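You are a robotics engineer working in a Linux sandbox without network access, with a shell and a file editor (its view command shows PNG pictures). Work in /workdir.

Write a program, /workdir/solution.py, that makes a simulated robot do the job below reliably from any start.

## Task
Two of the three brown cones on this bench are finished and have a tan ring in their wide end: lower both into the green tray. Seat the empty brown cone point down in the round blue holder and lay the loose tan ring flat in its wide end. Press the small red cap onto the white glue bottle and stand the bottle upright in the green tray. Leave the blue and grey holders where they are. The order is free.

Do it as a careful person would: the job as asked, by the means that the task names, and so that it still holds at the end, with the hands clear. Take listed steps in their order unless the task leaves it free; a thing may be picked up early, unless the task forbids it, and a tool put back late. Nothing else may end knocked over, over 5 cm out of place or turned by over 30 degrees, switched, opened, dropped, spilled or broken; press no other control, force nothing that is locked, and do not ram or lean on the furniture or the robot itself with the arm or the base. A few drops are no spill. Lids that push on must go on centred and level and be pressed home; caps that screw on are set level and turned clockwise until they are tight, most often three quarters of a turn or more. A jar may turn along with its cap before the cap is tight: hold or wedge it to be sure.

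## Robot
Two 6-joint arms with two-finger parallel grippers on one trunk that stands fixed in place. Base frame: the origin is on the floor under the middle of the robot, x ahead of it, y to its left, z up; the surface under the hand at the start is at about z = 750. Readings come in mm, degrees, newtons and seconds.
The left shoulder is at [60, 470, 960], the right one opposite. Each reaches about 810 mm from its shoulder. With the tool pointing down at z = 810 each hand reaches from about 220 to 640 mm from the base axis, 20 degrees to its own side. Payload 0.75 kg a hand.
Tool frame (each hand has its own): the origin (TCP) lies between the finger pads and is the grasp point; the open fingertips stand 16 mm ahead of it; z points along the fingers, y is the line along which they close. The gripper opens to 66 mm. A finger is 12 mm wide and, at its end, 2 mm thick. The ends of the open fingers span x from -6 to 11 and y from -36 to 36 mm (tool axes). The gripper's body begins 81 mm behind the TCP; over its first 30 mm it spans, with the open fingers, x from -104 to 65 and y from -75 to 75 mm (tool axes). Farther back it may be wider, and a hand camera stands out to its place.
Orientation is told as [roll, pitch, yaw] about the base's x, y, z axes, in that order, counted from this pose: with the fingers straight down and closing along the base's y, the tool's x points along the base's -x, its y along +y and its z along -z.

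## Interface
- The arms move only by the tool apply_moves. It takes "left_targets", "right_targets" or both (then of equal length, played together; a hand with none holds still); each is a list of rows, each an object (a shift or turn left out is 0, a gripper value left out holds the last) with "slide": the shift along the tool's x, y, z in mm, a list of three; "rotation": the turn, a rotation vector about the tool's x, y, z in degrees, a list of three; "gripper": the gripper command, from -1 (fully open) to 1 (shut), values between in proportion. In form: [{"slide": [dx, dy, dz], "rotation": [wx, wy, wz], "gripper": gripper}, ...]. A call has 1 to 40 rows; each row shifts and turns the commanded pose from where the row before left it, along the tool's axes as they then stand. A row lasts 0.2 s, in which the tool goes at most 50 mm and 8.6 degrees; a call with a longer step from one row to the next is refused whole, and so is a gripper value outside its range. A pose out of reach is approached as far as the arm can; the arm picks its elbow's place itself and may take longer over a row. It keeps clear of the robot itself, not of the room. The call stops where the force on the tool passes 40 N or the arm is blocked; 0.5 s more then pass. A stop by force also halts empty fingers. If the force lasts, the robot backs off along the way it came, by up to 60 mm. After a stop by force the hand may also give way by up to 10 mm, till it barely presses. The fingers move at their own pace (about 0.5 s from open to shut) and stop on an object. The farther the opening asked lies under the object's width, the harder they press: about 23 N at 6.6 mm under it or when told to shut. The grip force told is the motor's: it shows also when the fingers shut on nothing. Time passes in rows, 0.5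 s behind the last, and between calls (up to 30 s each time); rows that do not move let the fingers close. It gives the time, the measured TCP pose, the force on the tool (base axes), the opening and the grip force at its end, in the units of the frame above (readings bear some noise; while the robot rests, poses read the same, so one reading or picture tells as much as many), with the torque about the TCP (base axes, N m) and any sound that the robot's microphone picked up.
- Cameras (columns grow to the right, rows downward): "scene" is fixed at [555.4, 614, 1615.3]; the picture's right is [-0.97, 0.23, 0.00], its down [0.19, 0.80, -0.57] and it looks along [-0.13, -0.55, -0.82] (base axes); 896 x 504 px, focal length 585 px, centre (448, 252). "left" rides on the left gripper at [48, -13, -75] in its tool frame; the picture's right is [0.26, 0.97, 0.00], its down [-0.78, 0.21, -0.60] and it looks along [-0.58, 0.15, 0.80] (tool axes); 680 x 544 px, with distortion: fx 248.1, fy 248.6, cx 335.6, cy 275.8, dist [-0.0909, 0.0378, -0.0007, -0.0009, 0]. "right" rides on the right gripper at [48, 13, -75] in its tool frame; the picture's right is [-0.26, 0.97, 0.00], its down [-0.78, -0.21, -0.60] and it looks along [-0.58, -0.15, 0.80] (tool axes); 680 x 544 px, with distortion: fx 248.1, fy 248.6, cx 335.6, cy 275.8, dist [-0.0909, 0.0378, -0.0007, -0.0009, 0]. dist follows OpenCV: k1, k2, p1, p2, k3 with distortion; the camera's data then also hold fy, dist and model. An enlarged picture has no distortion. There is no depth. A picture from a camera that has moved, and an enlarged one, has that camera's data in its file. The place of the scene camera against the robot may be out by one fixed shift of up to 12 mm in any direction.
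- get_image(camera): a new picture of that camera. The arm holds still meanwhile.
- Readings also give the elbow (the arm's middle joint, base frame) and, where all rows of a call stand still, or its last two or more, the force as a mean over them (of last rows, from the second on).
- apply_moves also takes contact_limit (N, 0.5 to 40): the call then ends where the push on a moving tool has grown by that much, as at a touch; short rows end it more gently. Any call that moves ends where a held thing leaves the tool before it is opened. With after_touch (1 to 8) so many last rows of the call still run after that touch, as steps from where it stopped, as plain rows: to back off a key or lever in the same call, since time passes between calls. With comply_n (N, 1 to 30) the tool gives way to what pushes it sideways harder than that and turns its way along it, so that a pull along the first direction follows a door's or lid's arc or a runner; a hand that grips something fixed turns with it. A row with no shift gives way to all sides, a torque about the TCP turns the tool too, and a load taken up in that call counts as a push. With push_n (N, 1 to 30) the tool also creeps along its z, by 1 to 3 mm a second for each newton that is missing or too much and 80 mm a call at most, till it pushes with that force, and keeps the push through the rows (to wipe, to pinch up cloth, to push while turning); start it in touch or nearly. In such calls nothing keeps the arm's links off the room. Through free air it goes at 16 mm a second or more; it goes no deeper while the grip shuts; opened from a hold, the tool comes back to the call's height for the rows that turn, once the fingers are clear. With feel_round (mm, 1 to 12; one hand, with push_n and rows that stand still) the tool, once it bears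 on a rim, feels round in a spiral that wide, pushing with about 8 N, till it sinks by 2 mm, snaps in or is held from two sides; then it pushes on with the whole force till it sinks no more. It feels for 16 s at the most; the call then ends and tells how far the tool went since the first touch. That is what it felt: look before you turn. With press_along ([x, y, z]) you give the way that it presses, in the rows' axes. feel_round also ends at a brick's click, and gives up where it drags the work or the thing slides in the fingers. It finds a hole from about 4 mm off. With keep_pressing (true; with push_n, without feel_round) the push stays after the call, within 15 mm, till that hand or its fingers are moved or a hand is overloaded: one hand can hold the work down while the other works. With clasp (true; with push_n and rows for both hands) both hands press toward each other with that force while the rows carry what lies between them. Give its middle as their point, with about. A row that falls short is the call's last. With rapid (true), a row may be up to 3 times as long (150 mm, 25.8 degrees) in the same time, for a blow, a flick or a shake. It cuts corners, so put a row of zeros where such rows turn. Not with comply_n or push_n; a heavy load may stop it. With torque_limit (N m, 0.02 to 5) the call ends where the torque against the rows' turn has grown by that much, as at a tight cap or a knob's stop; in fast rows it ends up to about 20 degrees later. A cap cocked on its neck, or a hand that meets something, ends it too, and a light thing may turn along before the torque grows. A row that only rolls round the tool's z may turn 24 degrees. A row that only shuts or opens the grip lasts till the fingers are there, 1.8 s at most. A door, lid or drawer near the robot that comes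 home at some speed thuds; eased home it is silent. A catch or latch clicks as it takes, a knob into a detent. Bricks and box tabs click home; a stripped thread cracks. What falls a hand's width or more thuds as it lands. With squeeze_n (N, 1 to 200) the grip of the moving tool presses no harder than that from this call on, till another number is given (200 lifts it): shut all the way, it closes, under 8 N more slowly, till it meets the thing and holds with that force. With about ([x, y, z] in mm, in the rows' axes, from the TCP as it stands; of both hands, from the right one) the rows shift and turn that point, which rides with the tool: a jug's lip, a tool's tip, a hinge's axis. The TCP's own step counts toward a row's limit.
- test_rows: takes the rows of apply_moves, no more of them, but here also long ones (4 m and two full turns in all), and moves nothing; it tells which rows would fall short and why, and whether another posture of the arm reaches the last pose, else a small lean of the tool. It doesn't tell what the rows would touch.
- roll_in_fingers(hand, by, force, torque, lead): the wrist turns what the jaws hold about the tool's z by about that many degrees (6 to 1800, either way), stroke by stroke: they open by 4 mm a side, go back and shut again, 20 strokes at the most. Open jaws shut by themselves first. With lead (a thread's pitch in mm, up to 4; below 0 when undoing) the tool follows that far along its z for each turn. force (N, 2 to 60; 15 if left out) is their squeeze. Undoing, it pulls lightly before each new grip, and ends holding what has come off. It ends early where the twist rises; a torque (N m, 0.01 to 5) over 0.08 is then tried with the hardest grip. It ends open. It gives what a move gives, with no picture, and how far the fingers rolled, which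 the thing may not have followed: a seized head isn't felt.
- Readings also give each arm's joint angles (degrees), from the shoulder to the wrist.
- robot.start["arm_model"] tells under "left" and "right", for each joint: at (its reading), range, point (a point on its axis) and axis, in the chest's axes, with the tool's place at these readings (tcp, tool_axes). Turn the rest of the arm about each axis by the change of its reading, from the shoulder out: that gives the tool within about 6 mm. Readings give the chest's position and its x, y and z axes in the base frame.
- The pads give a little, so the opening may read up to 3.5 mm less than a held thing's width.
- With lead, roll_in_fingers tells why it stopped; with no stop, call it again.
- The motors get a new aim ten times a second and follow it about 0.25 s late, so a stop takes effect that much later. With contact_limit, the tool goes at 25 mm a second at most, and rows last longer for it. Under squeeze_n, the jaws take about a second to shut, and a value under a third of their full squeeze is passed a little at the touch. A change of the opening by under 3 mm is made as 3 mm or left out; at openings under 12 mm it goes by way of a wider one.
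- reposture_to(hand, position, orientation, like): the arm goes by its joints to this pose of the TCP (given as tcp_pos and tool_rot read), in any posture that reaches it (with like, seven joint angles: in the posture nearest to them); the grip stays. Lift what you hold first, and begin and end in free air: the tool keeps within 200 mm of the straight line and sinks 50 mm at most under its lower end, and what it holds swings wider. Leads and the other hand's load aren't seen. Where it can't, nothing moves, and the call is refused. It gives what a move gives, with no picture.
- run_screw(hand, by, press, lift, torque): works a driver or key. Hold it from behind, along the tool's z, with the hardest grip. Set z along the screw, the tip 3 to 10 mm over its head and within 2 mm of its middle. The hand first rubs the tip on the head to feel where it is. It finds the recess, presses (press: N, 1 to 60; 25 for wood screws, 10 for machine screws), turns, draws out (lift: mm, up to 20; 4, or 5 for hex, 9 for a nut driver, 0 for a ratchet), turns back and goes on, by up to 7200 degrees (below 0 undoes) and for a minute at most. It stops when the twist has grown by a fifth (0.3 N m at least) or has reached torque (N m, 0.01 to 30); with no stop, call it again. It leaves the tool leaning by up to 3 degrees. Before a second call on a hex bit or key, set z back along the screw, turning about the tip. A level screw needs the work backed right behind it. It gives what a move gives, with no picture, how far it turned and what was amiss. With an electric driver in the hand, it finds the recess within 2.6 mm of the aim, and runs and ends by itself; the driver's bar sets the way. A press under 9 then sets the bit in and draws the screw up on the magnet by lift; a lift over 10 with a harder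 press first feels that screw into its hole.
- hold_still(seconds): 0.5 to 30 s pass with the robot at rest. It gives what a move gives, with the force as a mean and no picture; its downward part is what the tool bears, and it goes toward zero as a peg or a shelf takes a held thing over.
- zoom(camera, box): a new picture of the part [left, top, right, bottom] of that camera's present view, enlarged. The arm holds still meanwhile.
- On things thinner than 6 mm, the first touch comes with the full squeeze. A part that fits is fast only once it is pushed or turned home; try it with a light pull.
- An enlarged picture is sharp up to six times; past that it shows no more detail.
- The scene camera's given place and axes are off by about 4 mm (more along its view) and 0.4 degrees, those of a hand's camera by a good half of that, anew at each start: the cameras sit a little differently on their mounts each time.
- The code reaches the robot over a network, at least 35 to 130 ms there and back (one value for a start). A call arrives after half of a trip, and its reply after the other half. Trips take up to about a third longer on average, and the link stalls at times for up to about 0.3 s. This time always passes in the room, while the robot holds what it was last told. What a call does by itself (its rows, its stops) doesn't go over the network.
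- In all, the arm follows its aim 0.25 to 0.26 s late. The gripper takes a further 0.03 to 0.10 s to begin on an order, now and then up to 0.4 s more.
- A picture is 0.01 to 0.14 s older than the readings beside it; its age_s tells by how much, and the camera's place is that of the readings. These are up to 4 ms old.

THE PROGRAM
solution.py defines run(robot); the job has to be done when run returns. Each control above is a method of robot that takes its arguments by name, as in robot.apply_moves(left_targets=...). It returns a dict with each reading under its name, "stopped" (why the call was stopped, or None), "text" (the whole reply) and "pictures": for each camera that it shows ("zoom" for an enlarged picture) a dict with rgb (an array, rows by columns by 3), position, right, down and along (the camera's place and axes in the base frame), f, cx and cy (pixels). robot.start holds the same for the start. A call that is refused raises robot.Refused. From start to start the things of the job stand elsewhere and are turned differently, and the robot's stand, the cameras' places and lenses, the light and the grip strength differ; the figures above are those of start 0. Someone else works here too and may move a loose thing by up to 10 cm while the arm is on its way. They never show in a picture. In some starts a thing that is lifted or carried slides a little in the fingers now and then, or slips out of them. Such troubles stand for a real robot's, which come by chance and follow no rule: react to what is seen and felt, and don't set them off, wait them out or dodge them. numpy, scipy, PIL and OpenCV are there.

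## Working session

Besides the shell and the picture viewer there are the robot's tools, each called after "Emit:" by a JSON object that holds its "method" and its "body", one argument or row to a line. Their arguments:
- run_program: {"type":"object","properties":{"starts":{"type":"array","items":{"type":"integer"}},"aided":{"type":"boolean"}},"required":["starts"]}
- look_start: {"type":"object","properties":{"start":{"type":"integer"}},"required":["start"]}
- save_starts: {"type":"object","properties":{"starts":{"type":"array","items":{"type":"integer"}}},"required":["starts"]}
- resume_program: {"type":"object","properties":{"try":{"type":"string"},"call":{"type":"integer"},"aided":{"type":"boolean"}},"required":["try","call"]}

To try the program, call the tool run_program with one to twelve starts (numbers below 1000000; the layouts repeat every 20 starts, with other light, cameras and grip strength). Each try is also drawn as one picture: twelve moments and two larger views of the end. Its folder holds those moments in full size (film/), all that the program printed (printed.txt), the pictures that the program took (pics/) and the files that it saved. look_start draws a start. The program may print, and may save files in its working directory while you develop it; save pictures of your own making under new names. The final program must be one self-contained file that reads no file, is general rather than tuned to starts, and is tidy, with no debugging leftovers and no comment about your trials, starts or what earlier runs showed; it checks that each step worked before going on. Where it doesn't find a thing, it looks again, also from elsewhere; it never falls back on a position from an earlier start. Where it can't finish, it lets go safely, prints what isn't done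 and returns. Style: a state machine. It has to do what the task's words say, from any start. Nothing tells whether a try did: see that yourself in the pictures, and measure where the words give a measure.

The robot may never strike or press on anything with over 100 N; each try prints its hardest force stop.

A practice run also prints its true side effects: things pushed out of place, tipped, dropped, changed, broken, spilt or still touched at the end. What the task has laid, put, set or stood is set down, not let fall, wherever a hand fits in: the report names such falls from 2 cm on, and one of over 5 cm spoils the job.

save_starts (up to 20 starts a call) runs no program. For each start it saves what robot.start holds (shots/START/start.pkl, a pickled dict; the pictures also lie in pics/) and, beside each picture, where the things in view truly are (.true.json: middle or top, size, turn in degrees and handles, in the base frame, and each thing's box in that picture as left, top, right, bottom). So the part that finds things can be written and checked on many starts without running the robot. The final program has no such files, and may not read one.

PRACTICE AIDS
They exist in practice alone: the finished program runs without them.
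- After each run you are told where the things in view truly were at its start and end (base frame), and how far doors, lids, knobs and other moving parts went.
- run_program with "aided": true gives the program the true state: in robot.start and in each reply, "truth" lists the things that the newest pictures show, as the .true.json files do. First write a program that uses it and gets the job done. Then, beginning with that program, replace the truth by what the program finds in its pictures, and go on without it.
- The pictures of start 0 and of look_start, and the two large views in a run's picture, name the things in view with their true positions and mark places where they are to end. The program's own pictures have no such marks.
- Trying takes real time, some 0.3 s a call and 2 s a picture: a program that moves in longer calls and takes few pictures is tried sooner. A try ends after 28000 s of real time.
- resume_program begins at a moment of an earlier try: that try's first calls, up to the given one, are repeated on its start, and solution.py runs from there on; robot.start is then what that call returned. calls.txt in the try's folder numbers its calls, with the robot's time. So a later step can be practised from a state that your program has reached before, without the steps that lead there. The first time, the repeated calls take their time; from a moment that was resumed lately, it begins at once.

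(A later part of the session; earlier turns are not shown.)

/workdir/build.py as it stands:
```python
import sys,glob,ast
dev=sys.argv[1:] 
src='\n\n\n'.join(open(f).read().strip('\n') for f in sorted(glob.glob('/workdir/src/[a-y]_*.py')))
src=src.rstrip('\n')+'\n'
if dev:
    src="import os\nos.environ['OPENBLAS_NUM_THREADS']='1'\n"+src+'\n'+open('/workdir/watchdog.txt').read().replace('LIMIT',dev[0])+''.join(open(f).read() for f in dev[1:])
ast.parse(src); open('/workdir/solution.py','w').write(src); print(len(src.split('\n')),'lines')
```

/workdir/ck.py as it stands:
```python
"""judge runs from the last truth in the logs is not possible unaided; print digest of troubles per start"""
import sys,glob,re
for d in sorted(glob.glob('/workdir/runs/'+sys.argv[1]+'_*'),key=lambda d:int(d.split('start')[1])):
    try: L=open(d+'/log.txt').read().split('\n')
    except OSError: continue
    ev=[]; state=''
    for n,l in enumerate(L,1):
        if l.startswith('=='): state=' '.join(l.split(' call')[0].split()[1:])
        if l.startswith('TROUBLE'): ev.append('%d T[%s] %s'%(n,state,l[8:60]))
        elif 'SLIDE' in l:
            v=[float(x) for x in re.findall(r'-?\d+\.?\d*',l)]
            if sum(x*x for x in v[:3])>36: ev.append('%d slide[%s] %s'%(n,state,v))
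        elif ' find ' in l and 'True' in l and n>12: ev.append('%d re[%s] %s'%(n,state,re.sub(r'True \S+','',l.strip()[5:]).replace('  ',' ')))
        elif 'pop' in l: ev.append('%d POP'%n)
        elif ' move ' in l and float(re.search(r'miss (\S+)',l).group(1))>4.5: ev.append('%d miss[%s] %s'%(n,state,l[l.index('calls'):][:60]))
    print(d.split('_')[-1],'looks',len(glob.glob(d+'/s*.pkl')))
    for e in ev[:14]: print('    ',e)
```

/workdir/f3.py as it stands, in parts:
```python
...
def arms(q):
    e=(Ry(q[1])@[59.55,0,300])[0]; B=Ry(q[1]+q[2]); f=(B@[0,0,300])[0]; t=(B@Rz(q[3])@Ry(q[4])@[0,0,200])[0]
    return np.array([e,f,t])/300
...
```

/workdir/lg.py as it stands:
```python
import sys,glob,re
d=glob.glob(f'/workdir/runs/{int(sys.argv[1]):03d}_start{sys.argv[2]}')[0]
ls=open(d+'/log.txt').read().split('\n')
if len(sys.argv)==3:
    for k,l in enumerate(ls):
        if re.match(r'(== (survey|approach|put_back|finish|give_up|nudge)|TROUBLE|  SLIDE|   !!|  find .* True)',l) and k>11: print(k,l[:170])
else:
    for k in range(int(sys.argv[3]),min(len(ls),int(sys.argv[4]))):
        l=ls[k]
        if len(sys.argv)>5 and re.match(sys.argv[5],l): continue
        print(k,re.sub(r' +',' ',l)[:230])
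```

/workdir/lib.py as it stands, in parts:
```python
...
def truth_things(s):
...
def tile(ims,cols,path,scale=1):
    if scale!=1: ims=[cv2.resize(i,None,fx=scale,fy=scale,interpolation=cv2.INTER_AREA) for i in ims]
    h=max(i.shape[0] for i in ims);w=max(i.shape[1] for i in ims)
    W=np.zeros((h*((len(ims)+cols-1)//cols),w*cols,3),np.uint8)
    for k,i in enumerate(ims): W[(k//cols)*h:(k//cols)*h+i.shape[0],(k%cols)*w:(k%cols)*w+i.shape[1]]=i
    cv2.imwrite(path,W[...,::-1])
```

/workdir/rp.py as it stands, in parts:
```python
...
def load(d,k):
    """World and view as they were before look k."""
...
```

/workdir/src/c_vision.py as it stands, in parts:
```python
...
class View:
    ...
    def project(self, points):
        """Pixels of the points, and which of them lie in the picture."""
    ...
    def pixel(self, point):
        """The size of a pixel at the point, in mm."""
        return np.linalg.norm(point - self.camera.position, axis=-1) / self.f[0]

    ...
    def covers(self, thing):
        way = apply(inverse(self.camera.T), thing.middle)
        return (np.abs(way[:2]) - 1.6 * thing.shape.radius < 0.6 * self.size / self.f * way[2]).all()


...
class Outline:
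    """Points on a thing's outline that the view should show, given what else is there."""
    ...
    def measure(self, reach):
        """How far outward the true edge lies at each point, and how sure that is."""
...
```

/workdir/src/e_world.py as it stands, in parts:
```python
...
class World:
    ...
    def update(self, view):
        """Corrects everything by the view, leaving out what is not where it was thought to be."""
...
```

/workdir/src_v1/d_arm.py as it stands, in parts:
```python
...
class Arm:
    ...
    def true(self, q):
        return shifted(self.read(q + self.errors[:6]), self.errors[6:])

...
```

Emit:
{"method": "resume_program", "body": {
  "try": "025_start72",
  "call": 171,
  "aided": true
}}

```text
start 72: the program ran to its end; ended at 363 s after 23 calls; force stops 0; side effects: none; picture: runs/027_start72/film.png
truly, at the start (base frame, mm): finished cone middle [355.0, 168.0, 804.0], turned -90.0 degrees; green packing tray middle [570.0, 18.0, 775.0], turned -90.0 degrees; finished cone middle [400.0, -172.0, 804.0], turned -90.0 degrees; brown cone middle [635.0, 237.0, 799.0], turned 94.0 degrees; blue cone holder top [355.0, 168.0, 755.0], turned -90.0 degrees; tan ring middle [349.0, 270.0, 758.0], turned 103.0 degrees; glue bottle middle [341.0, -2.0, 804.0], turned -112.0 degrees; green packing tray top [570.0, 18.0, 754.0], turned -90.0 degrees; cone holder middle [400.0, -172.0, 776.0], turned -90.0 degrees; glue bottle cap middle [350.0, 70.0, 767.0], turned -90.0 degrees; cone holder middle [355.0, 168.0, 776.0], turned -90.0 degrees; marker pen middle [650.0, -232.0, 759.0], turned -90.0 degrees
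truly, at the end (base frame, mm): finished cone middle [550.0, 40.0, 772.0], turned 29.0 degrees; green packing tray middle [570.0, 18.0, 775.0], turned -90.0 degrees; finished cone middle [501.0, -55.0, 772.0], turned -102.0 degrees; brown cone middle [354.0, 167.0, 804.0], turned 30.0 degrees; blue cone holder top [354.0, 167.0, 755.0], turned -90.0 degrees; tan ring middle [354.0, 167.0, 845.0], turned -30.0 degrees; glue bottle middle [469.0, 96.0, 808.0], turned -17.0 degrees; green packing tray top [570.0, 18.0, 754.0], turned -90.0 degrees; cone holder middle [354.0, 167.0, 776.0], turned -90.0 degrees; cone holder middle [400.0, -172.0, 776.0], turned -90.0 degrees; glue bottle cap middle [469.0, 96.0, 849.0], turned 1.0 degrees
truly, parts that move: drill quill slides from 0 (shut) to 46 (open) mm: -0 at the start, -0 to -0 on the way, -0 at the end; drill chuck turns from 0 (shut) to 360 (open) degrees: 0 at the start, 0 to 0 on the way, 0 at the end
The job is done.
```

```bash
cd /workdir && python lg.py 027 72 1 40 'errors' | cut -c1-200
```

```text
1  look 1 scene 0.1s tray 1.0 0.95 | blue 0.7 1.00 | grey 0.8 0.94 | ring 0.9 0.94 | cap 0.8 1.00 | bott 0.7 0.78 | firs 1.0 0.99 | seco 1.0 0.76 | empt 0.5 0.96 
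2 == choose None call 3 t 331.8 real 431
3  way ring left 0.0 [-45. 17. 97. -3. 63. -3.]
4 == approach ring call 3 t 331.8 real 431
5  grip 0 -> 0.0 24.2
6  look 2 left 0.2s blue 0.4 1.00 | ring 0.8 0.94 e[ 6 3 -1] t5/9 | empt 0.6 0.99 e[6 3 0] t0/1 
7  errors [ 1. -0.1 0. -2.3 1.3 0.9 9.5 3.9 -0.7] in tool [ 2.6 -0.1 64.5] axis [ 1. 0. -100.] doubt 0.8
8  move [364.6 165.5 880.4] calls 7..8 miss 1.4 [ 0.9 -1.1 0.1 -0. 0. -0. ] F [ 8.8 -9.6 1.1]
9  look 3 left 0.1s blue 0.4 1.00 | ring 0.7 0.96 e[ 6 3 -1] t5/9 | empt 0.5 1.00 e[6 3 0] t0/1 
10  errors [ 1. -0.1 0. -2.3 1.3 0.9 9.5 4. -0.5] in tool [ 5. 0.3 32.3] axis [ 0. -0. -100.] doubt 0.6
11  move [363.9 163.3 855.7] calls 10..10 miss 1.0 [ 0.8 -0.5 -0.3 0.3 0.1 0.1] F [ 8.2 -8.6 0.9]
12  look 4 left 0.1s blue 0.4 1.00 | ring 0.4 0.99 e[ 6 3 -1] t5/9 | empt 0.5 1.00 e[6 3 0] t0/1 
13  errors [ 1. -0.1 0. -2.4 1.3 0.9 9.7 3.9 -0.6] in tool [ 5.2 -0.3 7.6] axis [ 0. -0. -100.] doubt 0.5
14 == centre ring call 11 t 343.2 real 447
15  move [364.8 169.3 853.2] calls 12..15 miss 0.8 [-0.1 -0.3 0.7 -0.1 0. -0.3] F [ 4.3 -5.5 0.8]
16 == check ring call 15 t 350.3 real 457
17  move [366.3 173.8 908.7] calls 16..16 miss 3.1 [-0.6 2. -2.3 0.1 0.3 -0. ] F [ 1.8 -2.5 -0.4]
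18  look 5 left 0.2s blue 0.4 1.00 | ring 0.8 0.86 e[6 3 1] t2/0 | empt 0.7 1.00 e[6 4 0] t0/0 
19  errors [ 1. -0.1 0. -2.4 1.3 0.9 9.7 3.9 -0.5] in tool [ 2.4 -2.5 61.1] axis [ -4. -13. -99.] doubt 1.4
20 == choose ring call 17 t 353.0 real 462
21 == review ring call 17 t 353.0 real 462
22  look 6 left 0.1s tray 0.7 0.95 | grey 0.7 0.80 | ring 0.0 0.00 e[6 3 1] t2/0 | cap 1.0 0.98 | bott 0.2 0.86 | firs 1.0 0.99 | seco 1.0 0.87 | empt 0.0 0.00 e[6 4 0] t0/0 
23  errors [ 0.9 -0.2 -0. -2.4 1.5 1.2 9.6 4.3 -0.7] in tool [196.2 -28.5 46.8] axis [-51. -4. -86.] doubt 1.5
24  look 7 left 0.1s tray 0.1 0.84 | blue 0.7 1.00 | ring 1.0 0.95 e[6 3 1] t2/0 | empt 0.7 0.94 e[6 4 0] t0/0 
25  errors [ 1. -0.2 -0.1 -2.3 1.4 0.9 9.5 4.5 -0.5] in tool [-19.3 -0.4 148.7] axis [-38. -5. -92.] doubt 1.1
26 == survey ring call 21 t 359.9 real 473
27  look 8 scene 0.1s tray 1.0 0.95 | blue 0.7 1.00 | grey 0.8 0.93 | ring 0.9 0.99 e[7 3 1] t2/0 | cap 0.8 1.00 | bott 0.7 0.80 | firs 1.0 1.00 | seco 1.0 0.76 | empt 0.7 0.97 e[ 6 4 -1] t0/0 
28 == choose ring call 23 t 363.3 real 478
29 == finish ring call 23 t 363.3 real 478
30 
```

```bash
cd /workdir && python build.py 2400 dev_log.py
```

```text
2108 lines
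```

Emit:
{"method": "run_program", "body": {
  "starts": [80,81,82,83,84,85,86,87,88,89,90,91]
}}

```text
start 80: the program ran to its end; ended at 457 s after 237 calls; force stops 0; side effects: none; picture: runs/028_start80/film.png
truly, at the start (base frame, mm): finished cone middle [405.0, 243.0, 804.0], turned -90.0 degrees; green packing tray middle [620.0, 93.0, 775.0], turned -90.0 degrees; finished cone middle [450.0, -97.0, 804.0], turned -90.0 degrees; brown cone middle [636.0, 342.0, 799.0], turned -152.0 degrees; blue cone holder top [405.0, 243.0, 755.0], turned -90.0 degrees; tan ring middle [374.0, 381.0, 758.0], turned -14.0 degrees; glue bottle middle [395.0, -4.0, 804.0], turned 101.0 degrees; green packing tray top [620.0, 93.0, 754.0], turned -90.0 degrees; cone holder middle [450.0, -97.0, 776.0], turned -90.0 degrees; glue bottle cap middle [400.0, -180.0, 767.0], turned -90.0 degrees; cone holder middle [405.0, 243.0, 776.0], turned -90.0 degrees; marker pen middle [700.0, -157.0, 759.0], turned -90.0 degrees
truly, at the end (base frame, mm): finished cone middle [604.0, 118.0, 772.0], turned 44.0 degrees; green packing tray middle [620.0, 93.0, 775.0], turned -90.0 degrees; finished cone middle [536.0, 127.0, 772.0], turned -157.0 degrees; brown cone middle [403.0, 243.0, 804.0], turned -150.0 degrees; blue cone holder top [403.0, 243.0, 755.0], turned -90.0 degrees; tan ring middle [404.0, 243.0, 845.0], turned -30.0 degrees; glue bottle middle [521.0, 51.0, 808.0], turned 130.0 degrees; green packing tray top [620.0, 93.0, 754.0], turned -90.0 degrees; cone holder middle [403.0, 243.0, 776.0], turned -90.0 degrees; cone holder middle [449.0, -95.0, 776.0], turned -90.0 degrees; glue bottle cap middle [521.0, 51.0, 849.0],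 turned -80.0 degrees
The job is done.

start 81: the program ran to its end; ended at 339 s after 183 calls; force stops 0; side effects: none; picture: runs/028_start81/film.png
truly, at the start (base frame, mm): finished cone middle [355.0, 148.0, 804.0], turned -90.0 degrees; green packing tray middle [570.0, -2.0, 775.0], turned -90.0 degrees; finished cone middle [400.0, -192.0, 804.0], turned -90.0 degrees; brown cone middle [610.0, 248.0, 799.0], turned 164.0 degrees; blue cone holder top [355.0, 148.0, 755.0], turned -90.0 degrees; tan ring middle [399.0, 305.0, 758.0], turned -82.0 degrees; glue bottle middle [335.0, -43.0, 804.0], turned 91.0 degrees; green packing tray top [570.0, -2.0, 754.0], turned -90.0 degrees; cone holder middle [400.0, -192.0, 776.0], turned -90.0 degrees; glue bottle cap middle [350.0, 70.0, 767.0], turned -90.0 degrees; cone holder middle [355.0, 148.0, 776.0], turned -90.0 degrees; marker pen middle [650.0, -252.0, 759.0], turned -90.0 degrees
truly, at the end (base frame, mm): finished cone middle [551.0, 22.0, 772.0], turned 14.0 degrees; green packing tray middle [570.0, -2.0, 775.0], turned -90.0 degrees; finished cone middle [501.0, -75.0, 772.0], turned -104.0 degrees; brown cone middle [355.0, 147.0, 804.0], turned 90.0 degrees; blue cone holder top [355.0, 147.0, 755.0], turned -90.0 degrees; tan ring middle [355.0, 146.0, 845.0], turned -90.0 degrees; glue bottle middle [609.0, -83.0, 808.0], turned 31.0 degrees; green packing tray top [570.0, -2.0, 754.0], turned -90.0 degrees; cone holder middle [355.0, 147.0, 776.0], turned -90.0 degrees; cone holder middle [400.0, -192.0, 776.0], turned -89.0 degrees
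truly, parts that move: drill quill slides from 0 (shut) to 46 (open) mm: -0 at the start, -0 to -0 on the way, -0 at the end; drill chuck turns from 0 (shut) to 360 (open) degrees: 0 at the start, 0 to 0 on the way, 0 at the end
The job is done.

start 82: the program ran to its end; ended at 349 s after 189 calls; force stops 0; side effects: none; picture: runs/028_start82/film.png
truly, at the start (base frame, mm): finished cone middle [375.0, 50.0, 804.0], turned -90.0 degrees; green packing tray middle [590.0, -100.0, 775.0], turned -90.0 degrees; finished cone middle [420.0, -290.0, 804.0], turned -90.0 degrees; brown cone middle [661.0, 100.0, 799.0], turned -93.0 degrees; blue cone holder top [375.0, 50.0, 755.0], turned -90.0 degrees; tan ring middle [419.0, 186.0, 758.0], turned -63.0 degrees; glue bottle middle [406.0, -74.0, 804.0], turned -22.0 degrees; green packing tray top [590.0, -100.0, 754.0], turned -90.0 degrees; cone holder middle [375.0, 50.0, 776.0], turned -90.0 degrees; glue bottle cap middle [400.0, -180.0, 767.0], turned -90.0 degrees; cone holder middle [420.0, -290.0, 776.0], turned -90.0 degrees
truly, at the end (base frame, mm): finished cone middle [603.0, -88.0, 772.0], turned 30.0 degrees; green packing tray middle [590.0, -100.0, 775.0], turned -90.0 degrees; finished cone middle [528.0, -143.0, 772.0], turned 66.0 degrees; brown cone middle [378.0, 51.0, 804.0], turned -150.0 degrees; blue cone holder top [378.0, 51.0, 755.0], turned -90.0 degrees; tan ring middle [378.0, 51.0, 845.0], turned -30.0 degrees; glue bottle middle [489.0, -41.0, 808.0], turned 0.0 degrees; green packing tray top [590.0, -100.0, 754.0], turned -90.0 degrees; cone holder middle [420.0, -290.0, 776.0], turned -90.0 degrees; cone holder middle [378.0, 51.0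, 776.0], turned -90.0 degrees; glue bottle cap middle [489.0, -41.0, 849.0], turned -38.0 degrees
The job is done.

start 83: the program ran to its end; ended at 338 s after 184 calls; force stops 0; side effects: none; picture: runs/028_start83/film.png
truly, at the start (base frame, mm): finished cone middle [405.0, 16.0, 804.0], turned -90.0 degrees; green packing tray middle [620.0, -134.0, 775.0], turned -90.0 degrees; finished cone middle [450.0, -324.0, 804.0], turned -90.0 degrees; brown cone middle [497.0, 139.0, 799.0], turned -68.0 degrees; blue cone holder top [405.0, 16.0, 755.0], turned -90.0 degrees; tan ring middle [384.0, 232.0, 758.0], turned 37.0 degrees; glue bottle middle [400.0, -219.0, 804.0], turned -179.0 degrees; green packing tray top [620.0, -134.0, 754.0], turned -90.0 degrees; cone holder middle [405.0, 16.0, 776.0], turned -90.0 degrees; glue bottle cap middle [400.0, -80.0, 767.0], turned -90.0 degrees; cone holder middle [450.0, -324.0, 776.0], turned -90.0 degrees
truly, at the end (base frame, mm): finished cone middle [595.0, -100.0, 772.0], turned 46.0 degrees; green packing tray middle [620.0, -134.0, 775.0], turned -90.0 degrees; finished cone middle [600.0, -177.0, 772.0], turned -180.0 degrees; brown cone middle [405.0, 16.0, 804.0], turned -90.0 degrees; blue cone holder top [405.0, 16.0, 755.0], turned -90.0 degrees; tan ring middle [405.0, 15.0, 845.0], turned -150.0 degrees; glue bottle middle [519.0, -214.0, 808.0], turned -171.0 degrees; green packing tray top [620.0, -134.0, 754.0], turned -90.0 degrees; glue bottle cap middle [519.0, -214.0, 849.0], turned -85.0 degrees; cone holder middle [450.0, -325.0, 776.0], turned -90.0 degrees; cone holder middle [405.0, 16.0, 776.0], turned -90.0 degrees
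The job is done.

start 84: the program ran to its end; ended at 430 s after 228 calls; force stops 0; side effects: none; picture: runs/028_start84/film.png
truly, at the start (base frame, mm): finished cone middle [405.0, -87.0, 804.0], turned -90.0 degrees; green packing tray middle [649.0, -215.0, 775.0], turned 178.0 degrees; finished cone middle [450.0, -427.0, 804.0], turned -90.0 degrees; brown cone middle [568.0, 49.0, 799.0], turned -82.0 degrees; blue cone holder top [405.0, -87.0, 755.0], turned -90.0 degrees; tan ring middle [421.0, 118.0, 758.0], turned -143.0 degrees; glue bottle middle [400.0, -315.0, 804.0], turned -90.0 degrees; green packing tray top [649.0, -215.0, 754.0], turned 178.0 degrees; cone holder middle [405.0, -87.0, 776.0], turned -90.0 degrees; glue bottle cap middle [400.0, -180.0, 767.0], turned -90.0 degrees; cone holder middle [450.0, -427.0, 776.0], turned -90.0 degrees
truly, at the end (base frame, mm): finished cone middle [643.0, -174.0, 772.0], turned -137.0 degrees; green packing tray middle [649.0, -215.0, 775.0], turned 178.0 degrees; finished cone middle [616.0, -307.0, 772.0], turned 34.0 degrees; brown cone middle [405.0, -89.0, 804.0], turned -90.0 degrees; blue cone holder top [405.0, -89.0, 755.0], turned -90.0 degrees; tan ring middle [405.0, -90.0, 845.0], turned 150.0 degrees; glue bottle middle [571.0, -114.0, 808.0], turned 73.0 degrees; green packing tray top [649.0, -215.0, 754.0], turned 178.0 degrees; cone holder middle [405.0, -89.0, 776.0], turned -90.0 degrees; cone holder middle [450.0, -427.0, 776.0], turned -90.0 degrees; glue bottle cap middle [571.0, -114.0, 849.0], turned 31.0 degrees
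The job is done.

start 85: the program ran to its end; ended at 325 s after 171 calls; force stops 0; side effects: none; picture: runs/028_start85/film.png
truly, at the start (base frame, mm): finished cone middle [405.0, 17.0, 804.0], turned -90.0 degrees; green packing tray middle [629.0, -96.0, 775.0], turned 91.0 degrees; finished cone middle [450.0, -323.0, 804.0], turned -90.0 degrees; brown cone middle [634.0, 114.0, 799.0], turned -46.0 degrees; blue cone holder top [405.0, 17.0, 755.0], turned -90.0 degrees; tan ring middle [444.0, 261.0, 758.0], turned 122.0 degrees; glue bottle middle [422.0, -131.0, 804.0], turned 122.0 degrees; green packing tray top [629.0, -96.0, 754.0], turned 91.0 degrees; glue bottle cap middle [400.0, -180.0, 767.0], turned -90.0 degrees; cone holder middle [405.0, 17.0, 776.0], turned -90.0 degrees; cone holder middle [450.0, -323.0, 776.0], turned -90.0 degrees
truly, at the end (base frame, mm): finished cone middle [605.0, -56.0, 772.0], turned 61.0 degrees; green packing tray middle [629.0, -96.0, 775.0], turned 91.0 degrees; finished cone middle [612.0, -144.0, 772.0], turned -179.0 degrees; brown cone middle [406.0, 17.0, 804.0], turned -90.0 degrees; blue cone holder top [406.0, 17.0, 755.0], turned -90.0 degrees; tan ring middle [406.0, 18.0, 845.0], turned -90.0 degrees; glue bottle middle [529.0, -117.0, 808.0], turned 85.0 degrees; green packing tray top [629.0, -96.0, 754.0], turned 91.0 degrees; cone holder middle [450.0, -324.0, 776.0], turned -89.0 degrees; glue bottle cap middle [529.0, -117.0, 849.0], turned -171.0 degrees; cone holder middle [406.0, 17.0, 776.0], turned -90.0 degrees
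The job is done.

start 86: the program ran to its end; ended at 324 s after 177 calls; force stops 0; side effects: none; picture: runs/028_start86/film.png
truly, at the start (base frame, mm): finished cone middle [405.0, 82.0, 804.0], turned -90.0 degrees; green packing tray middle [620.0, -53.0, 775.0], turned 93.0 degrees; finished cone middle [450.0, -258.0, 804.0], turned -90.0 degrees; brown cone middle [623.0, 177.0, 799.0], turned -112.0 degrees; blue cone holder top [405.0, 82.0, 755.0], turned -90.0 degrees; tan ring middle [422.0, 302.0, 758.0], turned 133.0 degrees; glue bottle middle [384.0, -118.0, 804.0], turned -94.0 degrees; green packing tray top [620.0, -53.0, 754.0], turned 93.0 degrees; cone holder middle [405.0, 82.0, 776.0], turned -90.0 degrees; glue bottle cap middle [400.0, -180.0, 767.0], turned -90.0 degrees; cone holder middle [450.0, -258.0, 776.0], turned -90.0 degrees
truly, at the end (base frame, mm): finished cone middle [617.0, -18.0, 772.0], turned -156.0 degrees; green packing tray middle [620.0, -53.0, 775.0], turned 93.0 degrees; finished cone middle [558.0, -100.0, 772.0], turned 69.0 degrees; brown cone middle [405.0, 82.0, 804.0], turned -150.0 degrees; blue cone holder top [405.0, 81.0, 755.0], turned -90.0 degrees; tan ring middle [405.0, 81.0, 845.0], turned 150.0 degrees; glue bottle middle [518.0, 3.0, 808.0], turned -125.0 degrees; green packing tray top [620.0, -53.0, 754.0], turned 93.0 degrees; cone holder middle [405.0, 81.0, 776.0], turned -90.0 degrees; cone holder middle [450.0, -259.0, 776.0], turned -90.0 degrees; glue bottle cap middle [518.0, 3.0, 849.0], turned -135.0 degrees
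The job is done.

start 87: the program ran to its end; ended at 324 s after 186 calls; force stops 0; side effects: none; picture: runs/028_start87/film.png
truly, at the start (base frame, mm): finished cone middle [405.0, 23.0, 804.0], turned -90.0 degrees; green packing tray middle [620.0, -127.0, 775.0], turned -90.0 degrees; finished cone middle [450.0, -317.0, 804.0], turned -90.0 degrees; brown cone middle [598.0, 111.0, 799.0], turned 97.0 degrees; blue cone holder top [405.0, 23.0, 755.0], turned -90.0 degrees; tan ring middle [481.0, 235.0, 758.0], turned -14.0 degrees; glue bottle middle [424.0, -154.0, 804.0], turned -108.0 degrees; green packing tray top [620.0, -127.0, 754.0], turned -90.0 degrees; cone holder middle [405.0, 23.0, 776.0], turned -90.0 degrees; cone holder middle [450.0, -317.0, 776.0], turned -90.0 degrees; glue bottle cap middle [400.0, -80.0, 767.0], turned -90.0 degrees
truly, at the end (base frame, mm): finished cone middle [594.0, -92.0, 772.0], turned 46.0 degrees; green packing tray middle [620.0, -127.0, 775.0], turned -90.0 degrees; finished cone middle [601.0, -171.0, 772.0], turned -179.0 degrees; brown cone middle [404.0, 22.0, 804.0], turned 30.0 degrees; blue cone holder top [404.0, 22.0, 755.0], turned -90.0 degrees; tan ring middle [403.0, 22.0, 846.0], turned -30.0 degrees; glue bottle middle [518.0, -187.0, 808.0], turned -118.0 degrees; green packing tray top [620.0, -127.0, 754.0], turned -90.0 degrees; glue bottle cap middle [518.0, -187.0, 849.0], turned -38.0 degrees; cone holder middle [450.0, -317.0, 776.0], turned -90.0 degrees; cone holder middle [404.0, 22.0, 776.0], turned -90.0 degrees
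carry: stopped: stopped in row 14 (left hand): the held thing left the tool; the commanded pose is now the measured one
The job is done.

start 88: the program ran to its end; ended at 338 s after 196 calls; force stops 0; side effects: none; picture: runs/028_start88/film.png
truly, at the start (base frame, mm): finished cone middle [405.0, 85.0, 804.0], turned -90.0 degrees; green packing tray middle [620.0, -65.0, 775.0], turned -90.0 degrees; finished cone middle [450.0, -255.0, 804.0], turned -90.0 degrees; brown cone middle [620.0, 152.0, 799.0], turned 131.0 degrees; blue cone holder top [405.0, 85.0, 755.0], turned -90.0 degrees; tan ring middle [496.0, 321.0, 758.0], turned 116.0 degrees; glue bottle middle [392.0, -78.0, 804.0], turned -3.0 degrees; green packing tray top [620.0, -65.0, 754.0], turned -90.0 degrees; cone holder middle [405.0, 85.0, 776.0], turned -90.0 degrees; glue bottle cap middle [400.0, 20.0, 767.0], turned -90.0 degrees; cone holder middle [450.0, -255.0, 776.0], turned -90.0 degrees
truly, at the end (base frame, mm): finished cone middle [615.0, -30.0, 772.0], turned -143.0 degrees; green packing tray middle [620.0, -65.0, 775.0], turned -90.0 degrees; finished cone middle [556.0, -110.0, 772.0], turned 65.0 degrees; brown cone middle [404.0, 85.0, 804.0], turned 90.0 degrees; blue cone holder top [404.0, 85.0, 755.0], turned -90.0 degrees; tan ring middle [404.0, 84.0, 845.0], turned 90.0 degrees; glue bottle middle [520.0, -23.0, 808.0], turned -45.0 degrees; green packing tray top [620.0, -65.0, 754.0], turned -90.0 degrees; cone holder middle [450.0, -255.0, 776.0], turned -90.0 degrees; cone holder middle [404.0, 85.0, 776.0], turned -90.0 degrees; glue bottle cap middle [520.0, -23.0, 849.0], turned -143.0 degrees
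carry: the first cone has moved
lower: the first cone has moved
The job is done.

start 89: the program ran to its end; ended at 312 s after 176 calls; force stops 0; side effects: none; picture: runs/028_start89/film.png
truly, at the start (base frame, mm): finished cone middle [405.0, 58.0, 804.0], turned -90.0 degrees; green packing tray middle [620.0, -92.0, 775.0], turned -90.0 degrees; finished cone middle [450.0, -282.0, 804.0], turned -90.0 degrees; brown cone middle [634.0, 95.0, 799.0], turned 172.0 degrees; blue cone holder top [405.0, 58.0, 755.0], turned -90.0 degrees; tan ring middle [515.0, 237.0, 758.0], turned 153.0 degrees; glue bottle middle [377.0, -29.0, 804.0], turned 74.0 degrees; green packing tray top [620.0, -92.0, 754.0], turned -90.0 degrees; cone holder middle [450.0, -282.0, 776.0], turned -90.0 degrees; glue bottle cap middle [400.0, -130.0, 767.0], turned -90.0 degrees; cone holder middle [405.0, 58.0, 776.0], turned -90.0 degrees; marker pen middle [700.0, -342.0, 759.0], turned -90.0 degrees
truly, at the end (base frame, mm): finished cone middle [546.0, -147.0, 772.0], turned -116.0 degrees; green packing tray middle [620.0, -92.0, 775.0], turned -90.0 degrees; finished cone middle [598.0, -113.0, 772.0], turned -165.0 degrees; brown cone middle [405.0, 57.0, 804.0], turned 150.0 degrees; blue cone holder top [405.0, 57.0, 755.0], turned -89.0 degrees; tan ring middle [405.0, 57.0, 845.0], turned 150.0 degrees; glue bottle middle [520.0, -31.0, 808.0], turned 34.0 degrees; green packing tray top [620.0, -92.0, 754.0], turned -90.0 degrees; cone holder middle [450.0, -283.0, 776.0], turned -89.0 degrees; cone holder middle [405.0, 57.0, 776.0], turned -89.0 degrees; glue bottle cap middle [520.0, -31.0, 849.0], turned -116.0 degrees
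The job is done.

start 90: the program ran to its end; ended at 340 s after 180 calls; force stops 0; side effects: none; picture: runs/028_start90/film.png
truly, at the start (base frame, mm): finished cone middle [355.0, 164.0, 804.0], turned -90.0 degrees; green packing tray middle [570.0, 14.0, 775.0], turned -90.0 degrees; finished cone middle [400.0, -176.0, 804.0], turned -90.0 degrees; brown cone middle [598.0, 223.0, 799.0], turned 106.0 degrees; blue cone holder top [355.0, 164.0, 755.0], turned -90.0 degrees; tan ring middle [425.0, 358.0, 758.0], turned 122.0 degrees; glue bottle middle [346.0, -66.0, 804.0], turned -72.0 degrees; green packing tray top [570.0, 14.0, 754.0], turned -90.0 degrees; cone holder middle [400.0, -176.0, 776.0], turned -90.0 degrees; cone holder middle [355.0, 164.0, 776.0], turned -90.0 degrees; glue bottle cap middle [350.0, 70.0, 767.0], turned -90.0 degrees
truly, at the end (base frame, mm): finished cone middle [545.0, 37.0, 772.0], turned 14.0 degrees; green packing tray middle [570.0, 14.0, 775.0], turned -90.0 degrees; finished cone middle [504.0, -26.0, 772.0], turned 150.0 degrees; brown cone middle [354.0, 164.0, 804.0], turned 30.0 degrees; blue cone holder top [354.0, 164.0, 755.0], turned -90.0 degrees; tan ring middle [353.0, 163.0, 845.0], turned 90.0 degrees; glue bottle middle [470.0, 94.0, 808.0], turned 2.0 degrees; green packing tray top [570.0, 14.0, 754.0], turned -90.0 degrees; cone holder middle [354.0, 164.0, 776.0], turned -90.0 degrees; cone holder middle [399.0, -176.0, 776.0], turned -90.0 degrees; glue bottle cap middle [470.0, 94.0, 849.0], turned -102.0 degrees
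The job is done.

start 91: the program ran to its end; ended at 364 s after 195 calls; force stops 0; side effects: none; picture: runs/028_start91/film.png
truly, at the start (base frame, mm): finished cone middle [355.0, 147.0, 804.0], turned -90.0 degrees; green packing tray middle [570.0, -3.0, 775.0], turned -90.0 degrees; finished cone middle [400.0, -193.0, 804.0], turned -90.0 degrees; brown cone middle [543.0, 250.0, 799.0], turned -45.0 degrees; blue cone holder top [355.0, 147.0, 755.0], turned -90.0 degrees; tan ring middle [460.0, 373.0, 758.0], turned -15.0 degrees; glue bottle middle [329.0, -59.0, 804.0], turned -147.0 degrees; green packing tray top [570.0, -3.0, 754.0], turned -90.0 degrees; glue bottle cap middle [350.0, 70.0, 767.0], turned -90.0 degrees; cone holder middle [400.0, -193.0, 776.0], turned -90.0 degrees; cone holder middle [355.0, 147.0, 776.0], turned -90.0 degrees; marker pen middle [650.0, -253.0, 759.0], turned -90.0 degrees
truly, at the end (base frame, mm): finished cone middle [545.0, 19.0, 772.0], turned 14.0 degrees; green packing tray middle [570.0, -3.0, 775.0], turned -90.0 degrees; finished cone middle [501.0, -75.0, 772.0], turned -103.0 degrees; brown cone middle [353.0, 146.0, 804.0], turned -89.0 degrees; blue cone holder top [353.0, 146.0, 755.0], turned -89.0 degrees; tan ring middle [353.0, 146.0, 845.0], turned -30.0 degrees; glue bottle middle [613.0, -82.0, 808.0], turned -175.0 degrees; green packing tray top [570.0, -3.0, 754.0], turned -90.0 degrees; cone holder middle [353.0, 146.0, 776.0], turned -89.0 degrees; cone holder middle [399.0, -193.0, 776.0], turned -90.0 degrees
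truly, parts that move: drill switch turns from -12 (shut) to 12 (open) degrees: -12 at the start, -12 to -12 on the way, -12 at the end; drill quill slides from 0 (shut) to 46 (open) mm: -0 at the start, -0 to -0 on the way, -0 at the end; drill chuck turns from 0 (shut) to 360 (open) degrees: 0 at the start, 0 to 0 on the way, 0 at the end
approach: the ring has moved
The job is done.
```

```bash
cd /workdir && python ck.py 028 | cut -c1-150; grep -n "^== \(choose\|review\|survey\|put_back\)\|way " runs/028_start80/log.txt | cut -c1-100 | head -50; n=$(grep -n "TROUBLE" runs/028_start87/log.txt | head -1 | cut -d: -f1); python lg.py 028 87 $((n-4)) $((n+16)) errors | cut -c1-170
```

```text
start80 looks 71
     28 re[survey None] cap 0.90 [ 406.3 -177.9 766.8]
start81 looks 49
     20 re[survey None] cap 0.90 [349.9 67.6 766.8]
     50 miss[lower first cone] calls 33..33 miss 8.2 [-1.3  0.7 -7.7  0.6  0.8 -0.1] F [ 7.
start82 looks 52
     21 re[survey None] bottle 0.90 [402.8 -74.4 804.1]
start83 looks 51
     96 miss[check second cone] calls 67..67 miss 4.9 [-0.7  2.9  3.6  0.7 -0.4 -0.2] F [-4.
start84 looks 74
     87 miss[grip first cone] calls 58..58 miss 5.2 [-1.5  0.2 -4.9 -0.1  0.4 -0.3] F [ 6.
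     276 miss[grip ring] calls 207..207 miss 8.2 [ 1.9  1.8  7.6  0.5 -0.2 -0.2] F [-
start85 looks 51
start86 looks 51
start87 looks 53
     221 T[carry ring] stopped: stopped in row 14 (left hand): the held thi
     228 re[survey ring] ring 0.90 [414.9 15.7 847.2]
start88 looks 54
     75 re[carry second cone] first cone 0.75 [636.2 -12.9 771.4]
     78 T[carry second cone] the first cone has moved
     86 re[lower second cone] first cone 0.69 [613.9 -26.7 771.5]
     89 T[lower second cone] the first cone has moved
start89 looks 49
start90 looks 57
     25 re[survey None] bottle 0.62 [348.8 -77.5 804. ]
start91 looks 58
     27 re[survey None] cap 0.90 [351.  69.7 766.8]
     35 re[survey None] blue holder 0.65 [358.5 143.5 775. ]
     36 re[survey None] first cone 0.82 [357.9 144.4 802.6]
     38 re[survey None] bottle 0.59 [332.5 -62.4 804. ]
     65 miss[grip first cone] calls 34..34 miss 5.6 [-3.8  0.8 -3.6  0.4  0.7 -0.3] F [-5.
     235 re[approach ring] ring 0.75 [443.6 451.5 757.6]
     238 T[approach ring] the ring has moved
1:== survey None call 0 t None real 0
72:== choose None call 47 t 121.7 real 198
73:   way first cone left 5.8 [  5.  26. 121. -71.  70. 140.]
90:   way first cone left 3.9 [ -36.   47.   60.   18.   48. -144.]
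105:== choose first cone call 73 t 173.6 real 287
106:   way cap right 2.3 [ 34.  19. 112.  20.  37. -60.]
123:   way cap right 0.0 [55. 34. 70. -3. 56.  0.]
159:== choose cap call 120 t 253.5 real 422
160:   way bottle right 8.0 [ 75.  35.  85. -56.  58. 103.]
177:   way bottle right 7.6 [ 59.  52.  51. -50.  44.  71.]
192:== choose bottle call 144 t 292.3 real 489
193:   way empty cone left 3.0 [  1.  29. 117.  56. -37. -37.]
211:   way empty cone left 1.5 [-36.   6. 146.  -8. -32.  -1.]
226:== choose empty cone call 177 t 351.4 real 571
227:   way ring left 2.6 [-16.  12. 123.   1.  46. -11.]
245:   way ring left 0.0 [-33.  19.  95.   1.  70.  -9.]
261:== choose ring call 203 t 394.4 real 637
262:   way second cone left 19.1 [-70.  44.  92. -64. -41.  36.]
279:   way second cone left 18.1 [-38.  44.  60.   5.  62.  38.]
294:== choose second cone call 231 t 444.2 real 707
295:== review second cone call 231 t 444.2 real 707
300:== survey second cone call 235 t 453.7 real 719
302:== choose second cone call 237 t 457.3 real 723
217  look 43 left 0.1s ring 0.9 0.87 | empt 0.0 0.00 
218  errors [-0. 0.2 -0.3 -0.7 -0.7 0.1 -0.1 -3.2 0.6] in tool [ 4.5 -0.2 14.7] axis [-15. -2. -99.] doubt 21.0
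219  !! 156 apply_moves stopped in row 14 (left hand): the held thing left the tool; the commanded pose is now the measured one stopped in row 14 (left hand): the held th
220 TROUBLE stopped: stopped in row 14 (left hand): the held thing left the tool; the commanded pose is now the measured one
221 == recover ring call 156 t 274.6 real 429
222  grip 0 -> 0.0 22.8
223  grip 66.0 -> 66.0 0.0
224  grip 66.0 -> 66.0 0.0
225 == survey ring call 159 t 278.3 real 434
226  look 44 scene 0.2s tray 1.0 0.98 | blue 0.7 1.00 | grey 0.9 0.97 | ring 0.3 0.07 | cap 0.5 0.98 | bott 0.8 0.83 | firs 1.0 0.92 | empt 0.7 0.94 | seco 1.0 0.96 
227  find ring True 0.0s 0.90 [414.9 15.7 847.2] 
228  look 45 scene 0.1s tray 0.3 0.98 | blue 0.7 1.00 | ring 1.0 0.81 | bott 0.3 0.75 | firs 1.0 0.97 | empt 0.6 0.96 | seco 0.4 0.93 
229  find ring False 0.0s
230  look 46 left 0.3s tray 0.7 0.94 | blue 0.7 1.00 | ring 1.0 0.90 | cap 0.6 0.97 | bott 0.6 0.85 | firs 0.9 0.99 | empt 0.6 0.97 | seco 0.8 0.93 
231  errors [ 0.1 0.2 -0.3 -0.8 -0.6 0.1 0.4 -3.1 0.7] in tool [-22. 2.1 151.2] axis [-29. -35. -89.] doubt 1.2
232  find ring False 0.0s
233 == choose ring call 165 t 286.8 real 448
234  way ring left 2.1 [-61. 36. 68. 23. 67. -8.]
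235 == approach ring call 165 t 286.8 real 448
236  grip 0 -> 0.0 26.2
```

```bash
cd /workdir && python lg.py 028 80 1 72 'find .* False' | cut -c1-170; python lg.py 028 84 1 66 'find .* False' | cut -c1-170
```

```text
1  look 1 scene 0.0s 
2  find tray True 0.2s 0.90 [627.1 99.6 775.4] 
3  find blue holder True 0.1s 0.79 [411.6 249. 775. ] 
4  find grey holder True 0.2s 0.62 [457.5 -93.4 775. ] 
5  find first cone True 0.2s 0.90 [456.9 -96.2 802.5] 
6  find second cone True 0.2s 0.87 [641.2 348.3 798.7] 
7  find empty cone True 0.2s 0.79 [410.1 246.7 802.6] 
8  find ring True 0.3s 0.80 [378.4 385.6 757.6] 
9  find cap True 0.2s 0.75 [291.7 76.1 766.8] 
10  find bottle True 0.6s 0.80 [401.4 -2.5 804. ] 
11  find cap False 0.6s
12  look 2 left 0.9s tray 0.8 0.90 | blue 0.7 0.95 | ring 0.8 0.80 | cap 1.0 0.00 | bott 0.5 0.27 | empt 0.4 0.98 | firs 0.7 0.94 
13  find tray False 0.0s
14  find blue holder False 0.0s
15  find grey holder False 0.2s
16  find first cone False 0.0s
17  find second cone False 0.0s
18  find empty cone False 0.3s
19  find ring False 0.4s
20  find cap False 3.5s
21  find bottle False 0.6s
22  find cap False 0.5s
23  find bottle False 0.9s
24  look 3 right 1.7s tray 0.7 0.71 | blue 0.4 1.00 | grey 0.7 0.70 | cap 1.0 0.00 | bott 1.0 0.22 | seco 0.7 0.88 | empt 0.5 0.89 
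25  find grey holder False 0.2s
26  find second cone False 0.0s
27  find cap True 2.8s 0.90 [ 406.3 -177.9 766.8] 
28  find bottle False 3.3s
29  look 4 scene 0.1s tray 0.3 0.92 | grey 0.6 0.61 | cap 0.4 1.00 | bott 1.0 0.71 | seco 0.7 0.98 
30  find cap False 0.0s
31  find bottle False 0.4s
32  look 5 right 0.1s tray 0.6 0.72 | grey 0.8 0.76 | cap 1.0 0.94 | bott 0.4 0.30 | seco 0.7 0.87 | empt 0.2 0.55 
33  find bottle False 0.6s
34  look 6 scene 0.1s tray 0.5 0.90 | blue 0.3 0.93 | grey 0.6 0.68 | cap 0.4 1.00 | bott 1.0 0.70 | seco 0.7 0.99 | firs 0.7 0.75 
35  find bottle False 0.4s
36  look 7 right 0.1s tray 0.7 0.92 | blue 0.3 0.94 | grey 0.7 0.61 | cap 0.4 0.98 | bott 1.0 0.35 | seco 0.7 0.97 | empt 1.0 0.77 | firs 0.3 0.99 
37  find bottle False 0.6s
38  look 8 scene 0.1s tray 0.6 0.90 | blue 0.8 0.97 | grey 0.2 0.41 | bott 0.6 0.62 | empt 0.9 0.84 | firs 0.7 0.77 
39  find bottle False 0.4s
40  find bottle False 1.0s
41  look 9 left 1.3s tray 0.8 0.93 | blue 0.6 0.96 | ring 0.4 0.73 | bott 0.6 0.15 | empt 0.6 0.95 | firs 0.8 0.94 
42  find bottle False 6.8s
43  look 10 scene 0.1s tray 1.0 0.98 | blue 0.3 0.99 | grey 0.6 0.58 | cap 0.4 1.00 | bott 1.0 0.71 | seco 0.4 0.98 | firs 0.3 1.00 
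44  find bottle False 0.5s
45  look 11 right 0.1s tray 0.9 0.65 | blue 0.4 0.93 | empt 0.4 0.98 | firs 0.3 1.00 
46  find bottle False 0.7s
47  look 12 scene 0.1s tray 0.5 0.93 | grey 0.6 0.61 | cap 0.4 1.00 | bott 0.4 0.83 | seco 0.7 0.99 
48  find bottle False 0.9s
49  look 13 right 0.1s tray 0.2 0.65 
50  find bottle False 0.4s
51  look 14 scene 0.1s tray 0.7 0.96 | blue 0.8 0.97 | bott 0.2 0.43 | empt 1.0 0.88 | firs 0.7 0.76 
52  find bottle False 0.4s
53  look 15 left 0.1s tray 0.6 0.95 | empt 1.0 0.97 
54  find bottle False 0.4s
55  look 16 scene 0.1s bott 0.2 0.88 
56  find bottle False 0.4s
57  look 17 right 0.1s grey 0.8 0.70 | cap 1.0 0.98 | seco 0.2 1.00 
58  find bottle False 0.6s
59  look 18 scene 0.1s tray 0.6 0.96 | blue 0.8 0.97 | grey 0.2 0.58 | ring 1.0 0.76 | bott 0.6 0.68 | empt 0.9 0.87 | firs 0.7 0.77 
60  find bottle False 0.4s
61  look 19 left 0.1s tray 0.3 0.93 | blue 0.8 1.00 | ring 1.0 0.64 | empt 1.0 0.68 | firs 0.7 0.85 
62  find bottle False 0.9s
63  look 20 scene 0.1s tray 0.1 0.97 | grey 0.4 0.75 | seco 0.5 0.99 
64  find bottle False 0.4s
65  look 21 right 0.0s 
66  find bottle False 0.2s
67  look 22 scene 0.1s tray 1.0 0.96 | blue 0.8 0.97 | grey 0.4 0.63 | ring 0.9 0.77 | bott 0.8 0.70 | empt 1.0 0.88 | firs 0.7 0.77 
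68  find bottle False 0.4s
69  look 23 left 0.1s tray 0.2 0.99 | empt 1.0 0.93 
70  find bottle False 0.3s
71 == choose None call 47 t 121.7 real 198
1  look 1 scene 0.0s 
2  find tray True 0.2s 0.90 [ 649.7 -215. 774.8] 
3  find blue holder True 0.2s 0.74 [405.5 -88.4 775. ] 
4  find grey holder True 0.3s 0.68 [ 453.2 -427.1 775. ] 
5  find first cone True 0.3s 0.90 [567.2 48.1 798.7] 
6  find second cone True 0.3s 0.90 [ 453. -427.2 802.7] 
7  find empty cone True 0.3s 0.81 [405.6 -88.2 802.7] 
8  find ring True 0.8s 0.90 [419.7 116.2 757.6] 
9  find cap True 0.2s 0.90 [ 400.4 -180.7 766.8] 
10  find bottle True 0.7s 0.83 [ 402.2 -315.9 804. ] 
11  look 2 left 0.3s tray 0.8 0.90 | blue 0.8 1.00 | grey 0.4 0.97 | ring 0.2 0.99 | cap 0.8 0.96 | bott 0.2 0.37 | empt 1.0 0.99 | seco 0.3 0.98 | firs 0.7 0.90 
12  find tray False 0.0s
13  find blue holder False 0.0s
14  find grey holder False 0.2s
15  find first cone False 0.0s
16  find second cone False 0.0s
17  find empty cone False 0.0s
18  find ring False 0.0s
19  find cap False 0.0s
20  find bottle False 0.5s
21  find bottle False 1.1s
22  look 3 right 1.4s tray 0.6 0.96 | blue 0.2 0.99 | grey 0.7 0.64 | cap 1.0 1.00 | bott 1.0 0.24 | seco 0.8 0.99 
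23  find bottle False 2.7s
24  look 4 scene 0.3s tray 0.4 0.98 | blue 0.7 1.00 | grey 0.7 0.77 | cap 1.0 0.99 | bott 1.0 0.86 | seco 0.8 0.87 | firs 0.2 0.99 
25  find bottle False 0.0s
26  find bottle False 1.0s
27  look 5 right 1.3s tray 0.8 0.97 | blue 0.8 1.00 | grey 0.7 0.66 | ring 0.4 0.70 | cap 1.0 0.99 | bott 1.0 0.27 | seco 0.7 1.00 | firs 0.2 1.00 
28  find bottle False 3.9s
29  look 6 scene 0.1s tray 0.4 0.98 | blue 0.2 1.00 | grey 0.7 0.84 | cap 1.0 1.00 | bott 1.0 0.87 | seco 0.8 0.86 
30  find bottle False 0.0s
31  find bottle False 1.7s
32  look 7 right 1.9s tray 0.5 0.98 | blue 0.6 1.00 | grey 0.7 0.78 | cap 1.0 1.00 | bott 1.0 0.23 | seco 0.7 1.00 | firs 0.1 1.00 
33  find bottle False 4.1s
34  look 8 scene 0.1s tray 0.4 0.99 | blue 0.7 1.00 | grey 0.2 0.89 | ring 0.4 0.85 | cap 1.0 1.00 | bott 1.0 0.85 | empt 0.5 1.00 | seco 0.6 0.93 | firs 0.7 0.80 
35  find bottle False 0.3s
36  look 9 right 0.1s tray 0.8 0.96 | blue 0.8 1.00 | grey 0.5 0.66 | ring 0.5 0.59 | cap 1.0 1.00 | bott 1.0 0.31 | empt 0.7 1.00 | seco 0.4 1.00 | firs 0.3 0.96 
37  find bottle False 0.7s
38  look 10 scene 0.2s tray 0.5 0.94 | grey 0.7 0.80 | seco 0.5 0.94 
39  find bottle False 0.2s
40  look 11 right 0.0s tray 0.3 0.97 
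41  find bottle False 0.2s
42  look 12 scene 0.1s tray 0.7 0.98 | grey 0.3 0.89 | cap 0.2 0.99 
43  find bottle False 0.3s
44  look 13 right 0.1s tray 0.7 0.98 | empt 0.9 1.00 
45  find bottle False 0.3s
46  look 14 scene 0.2s tray 0.2 1.00 | ring 0.9 0.83 | bott 0.6 0.93 | empt 1.0 0.99 
47  find bottle False 0.0s
48  look 15 left 0.3s tray 1.0 0.91 | blue 0.8 1.00 | ring 1.0 0.80 | cap 0.2 0.00 | empt 0.7 0.99 | firs 0.5 0.95 
49  find bottle False 0.5s
50  look 16 scene 0.1s tray 0.5 1.00 | blue 0.7 1.00 | empt 1.0 0.99 | firs 0.4 0.94 
51  find bottle False 0.3s
52  look 17 left 0.1s tray 0.8 0.92 | grey 0.4 0.95 | empt 1.0 0.88 | firs 0.2 1.00 
53  find bottle False 0.3s
54  look 18 scene 0.1s blue 0.3 1.00 | ring 1.0 0.76 | empt 0.7 0.98 | firs 0.7 0.82 
55  find bottle False 0.7s
56  look 19 left 0.1s tray 0.4 0.89 | blue 0.3 1.00 | ring 1.0 0.90 | empt 1.0 0.93 
57  find bottle False 0.5s
58  look 20 scene 0.1s tray 0.1 1.00 | ring 1.0 0.81 | empt 1.0 0.99 
59  find bottle False 0.3s
60  look 21 left 0.1s tray 0.1 1.00 | empt 1.0 0.88 
61  find bottle False 0.3s
62  look 22 scene 0.0s ring 0.6 0.77 
63  find bottle False 0.2s
64  look 23 left 0.1s ring 1.0 0.89 
65  find bottle False 0.3s
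```

```bash
cd /workdir && cat > t44.py <<'E'
"""collect hand and scene views of the standing, untouched bottle with a good pose"""
from rp import *
import multiprocessing as mp
def one(d):
    out=[]; s=int(d.split('start')[1])%20; tr=truth_things(s)['bottle']
    fs=sorted(glob.glob(d+'/s[0-9]*.pkl')); sts=[pickle.load(open(f,'rb')) for f in fs]
    # the last belief before the cap is on
    ks=[k for k,st in enumerate(sts) if 'bottle' in st['things'] and st['things']['bottle']['carrier'] is None and (st['things'].get('cap') or {}).get('carrier')!=('thing','bottle') and np.linalg.norm((st['things']['bottle']['local']-tr.T)[:3,3])<22]
    for k in ks:
        if k<3: continue
        w,v,st=load(d,k+1); b=w.things['bottle']
        if not v.covers(b): continue
        if Outline(v,b,list(w.things.values())+v.blinds).count<25: continue
        w.update(v); o=Outline(v,b,list(w.things.values())+v.blinds)
        if o.count/o.total<0.5: continue
        out.append((d,k+1,st['cam'],b.quality,np.linalg.norm(b.middle-v.camera.position),{n:t.local for n,t in w.things.items()},w.scene.local,{h:(a.errors,a.camera.local) for h,a in w.arms.items()}))
    return out
ds=sorted(d for r in ('020','022','024','025','028') for d in glob.glob(f'/workdir/runs/{r}_start*') if os.path.exists(d+'/s001.pkl'))
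with mp.Pool(2) as p: R=sum(p.map(one,ds),[])
pickle.dump(R,open('B1.pkl','wb')); print(len(R))
for c in ('hand','scene'):
    q=[r[3] for r in R if (r[2]=='scene')==(c=='scene')]; print(c,len(q),np.percentile(q,[0,5,10,25,50,75,100]))
E
timeout 570 python t44.py
```

```text
498
hand 375 [0.15 0.27 0.32 0.41 0.48 0.59 0.95]
scene 123 [0.21 0.41 0.47 0.58 0.68 0.74 0.93]
```

```bash
cd /workdir && cat > t45.py <<'E'
from rp import *
R=pickle.load(open('B1.pkl','rb'))
def restore(r):
    w,v,st=load(r[0],r[1])
    for n,T in r[5].items(): w.things[n].local=T
    w.scene.local=r[6]
    for h,(e,c) in r[7].items(): a=w.arms[h]; a.errors=e; a.T=a.true(a.q); a.camera.local=c
    return w,v
if __name__=='__main__':
    H=sorted([r for r in R if r[2]!='scene'],key=lambda r:r[3]); pick=H[:36:3]; rows=[[],[],[]]
    for r in pick:
        w,v=restore(r); b=w.things['bottle']; u=v.project(b.middle)[0]; n=int(130/v.pixel(b.middle)); print(r[0][-11:],r[1],'%.2f'%r[3],round(r[4]),end='; ')
        crop=lambda im:cv2.resize(cv2.getRectSubPix(im,(n,n),tuple(map(float,u))),(240,240),interpolation=cv2.INTER_CUBIC)
        g=(255*(v.rgb/255.)**0.7).astype(np.uint8)
        rows[0].append(crop(g)); rows[1].append(crop(np.dstack([np.clip(128+v.coolness*700,0,255).astype(np.uint8)]*3)))
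        im=crop(g); o=Outline(v,b,list(w.things.values())+v.blinds); off,ww=o.measure(4)
        for uv,dd,k in zip(o.uv,off,ww): cv2.circle(im,tuple(((uv-u)*240/n+120).round().astype(int)),1,(0,255,0) if abs(dd)<1.5 and k>0.12 else (255,0,255),-1)
        rows[2].append(im)
    tile(sum([rows[j][h*6:h*6+6] for h in (0,1) for j in range(3)],[]),6,'pics/m.png',0.9)
E
python t45.py
```

```text
028_start80 9 0.15 378; 020_start37 11 0.23 286; 020_start36 18 0.24 205; 024_start61 15 0.24 273; 028_start84 54 0.26 165; 020_start30 11 0.26 288; 028_start84 5 0.27 272; 028_start90 13 0.27 281; 020_start37 14 0.28 223; 028_start84 51 0.28 182; 025_start72 13 0.31 275; 024_start64 45 0.31 177; 
```

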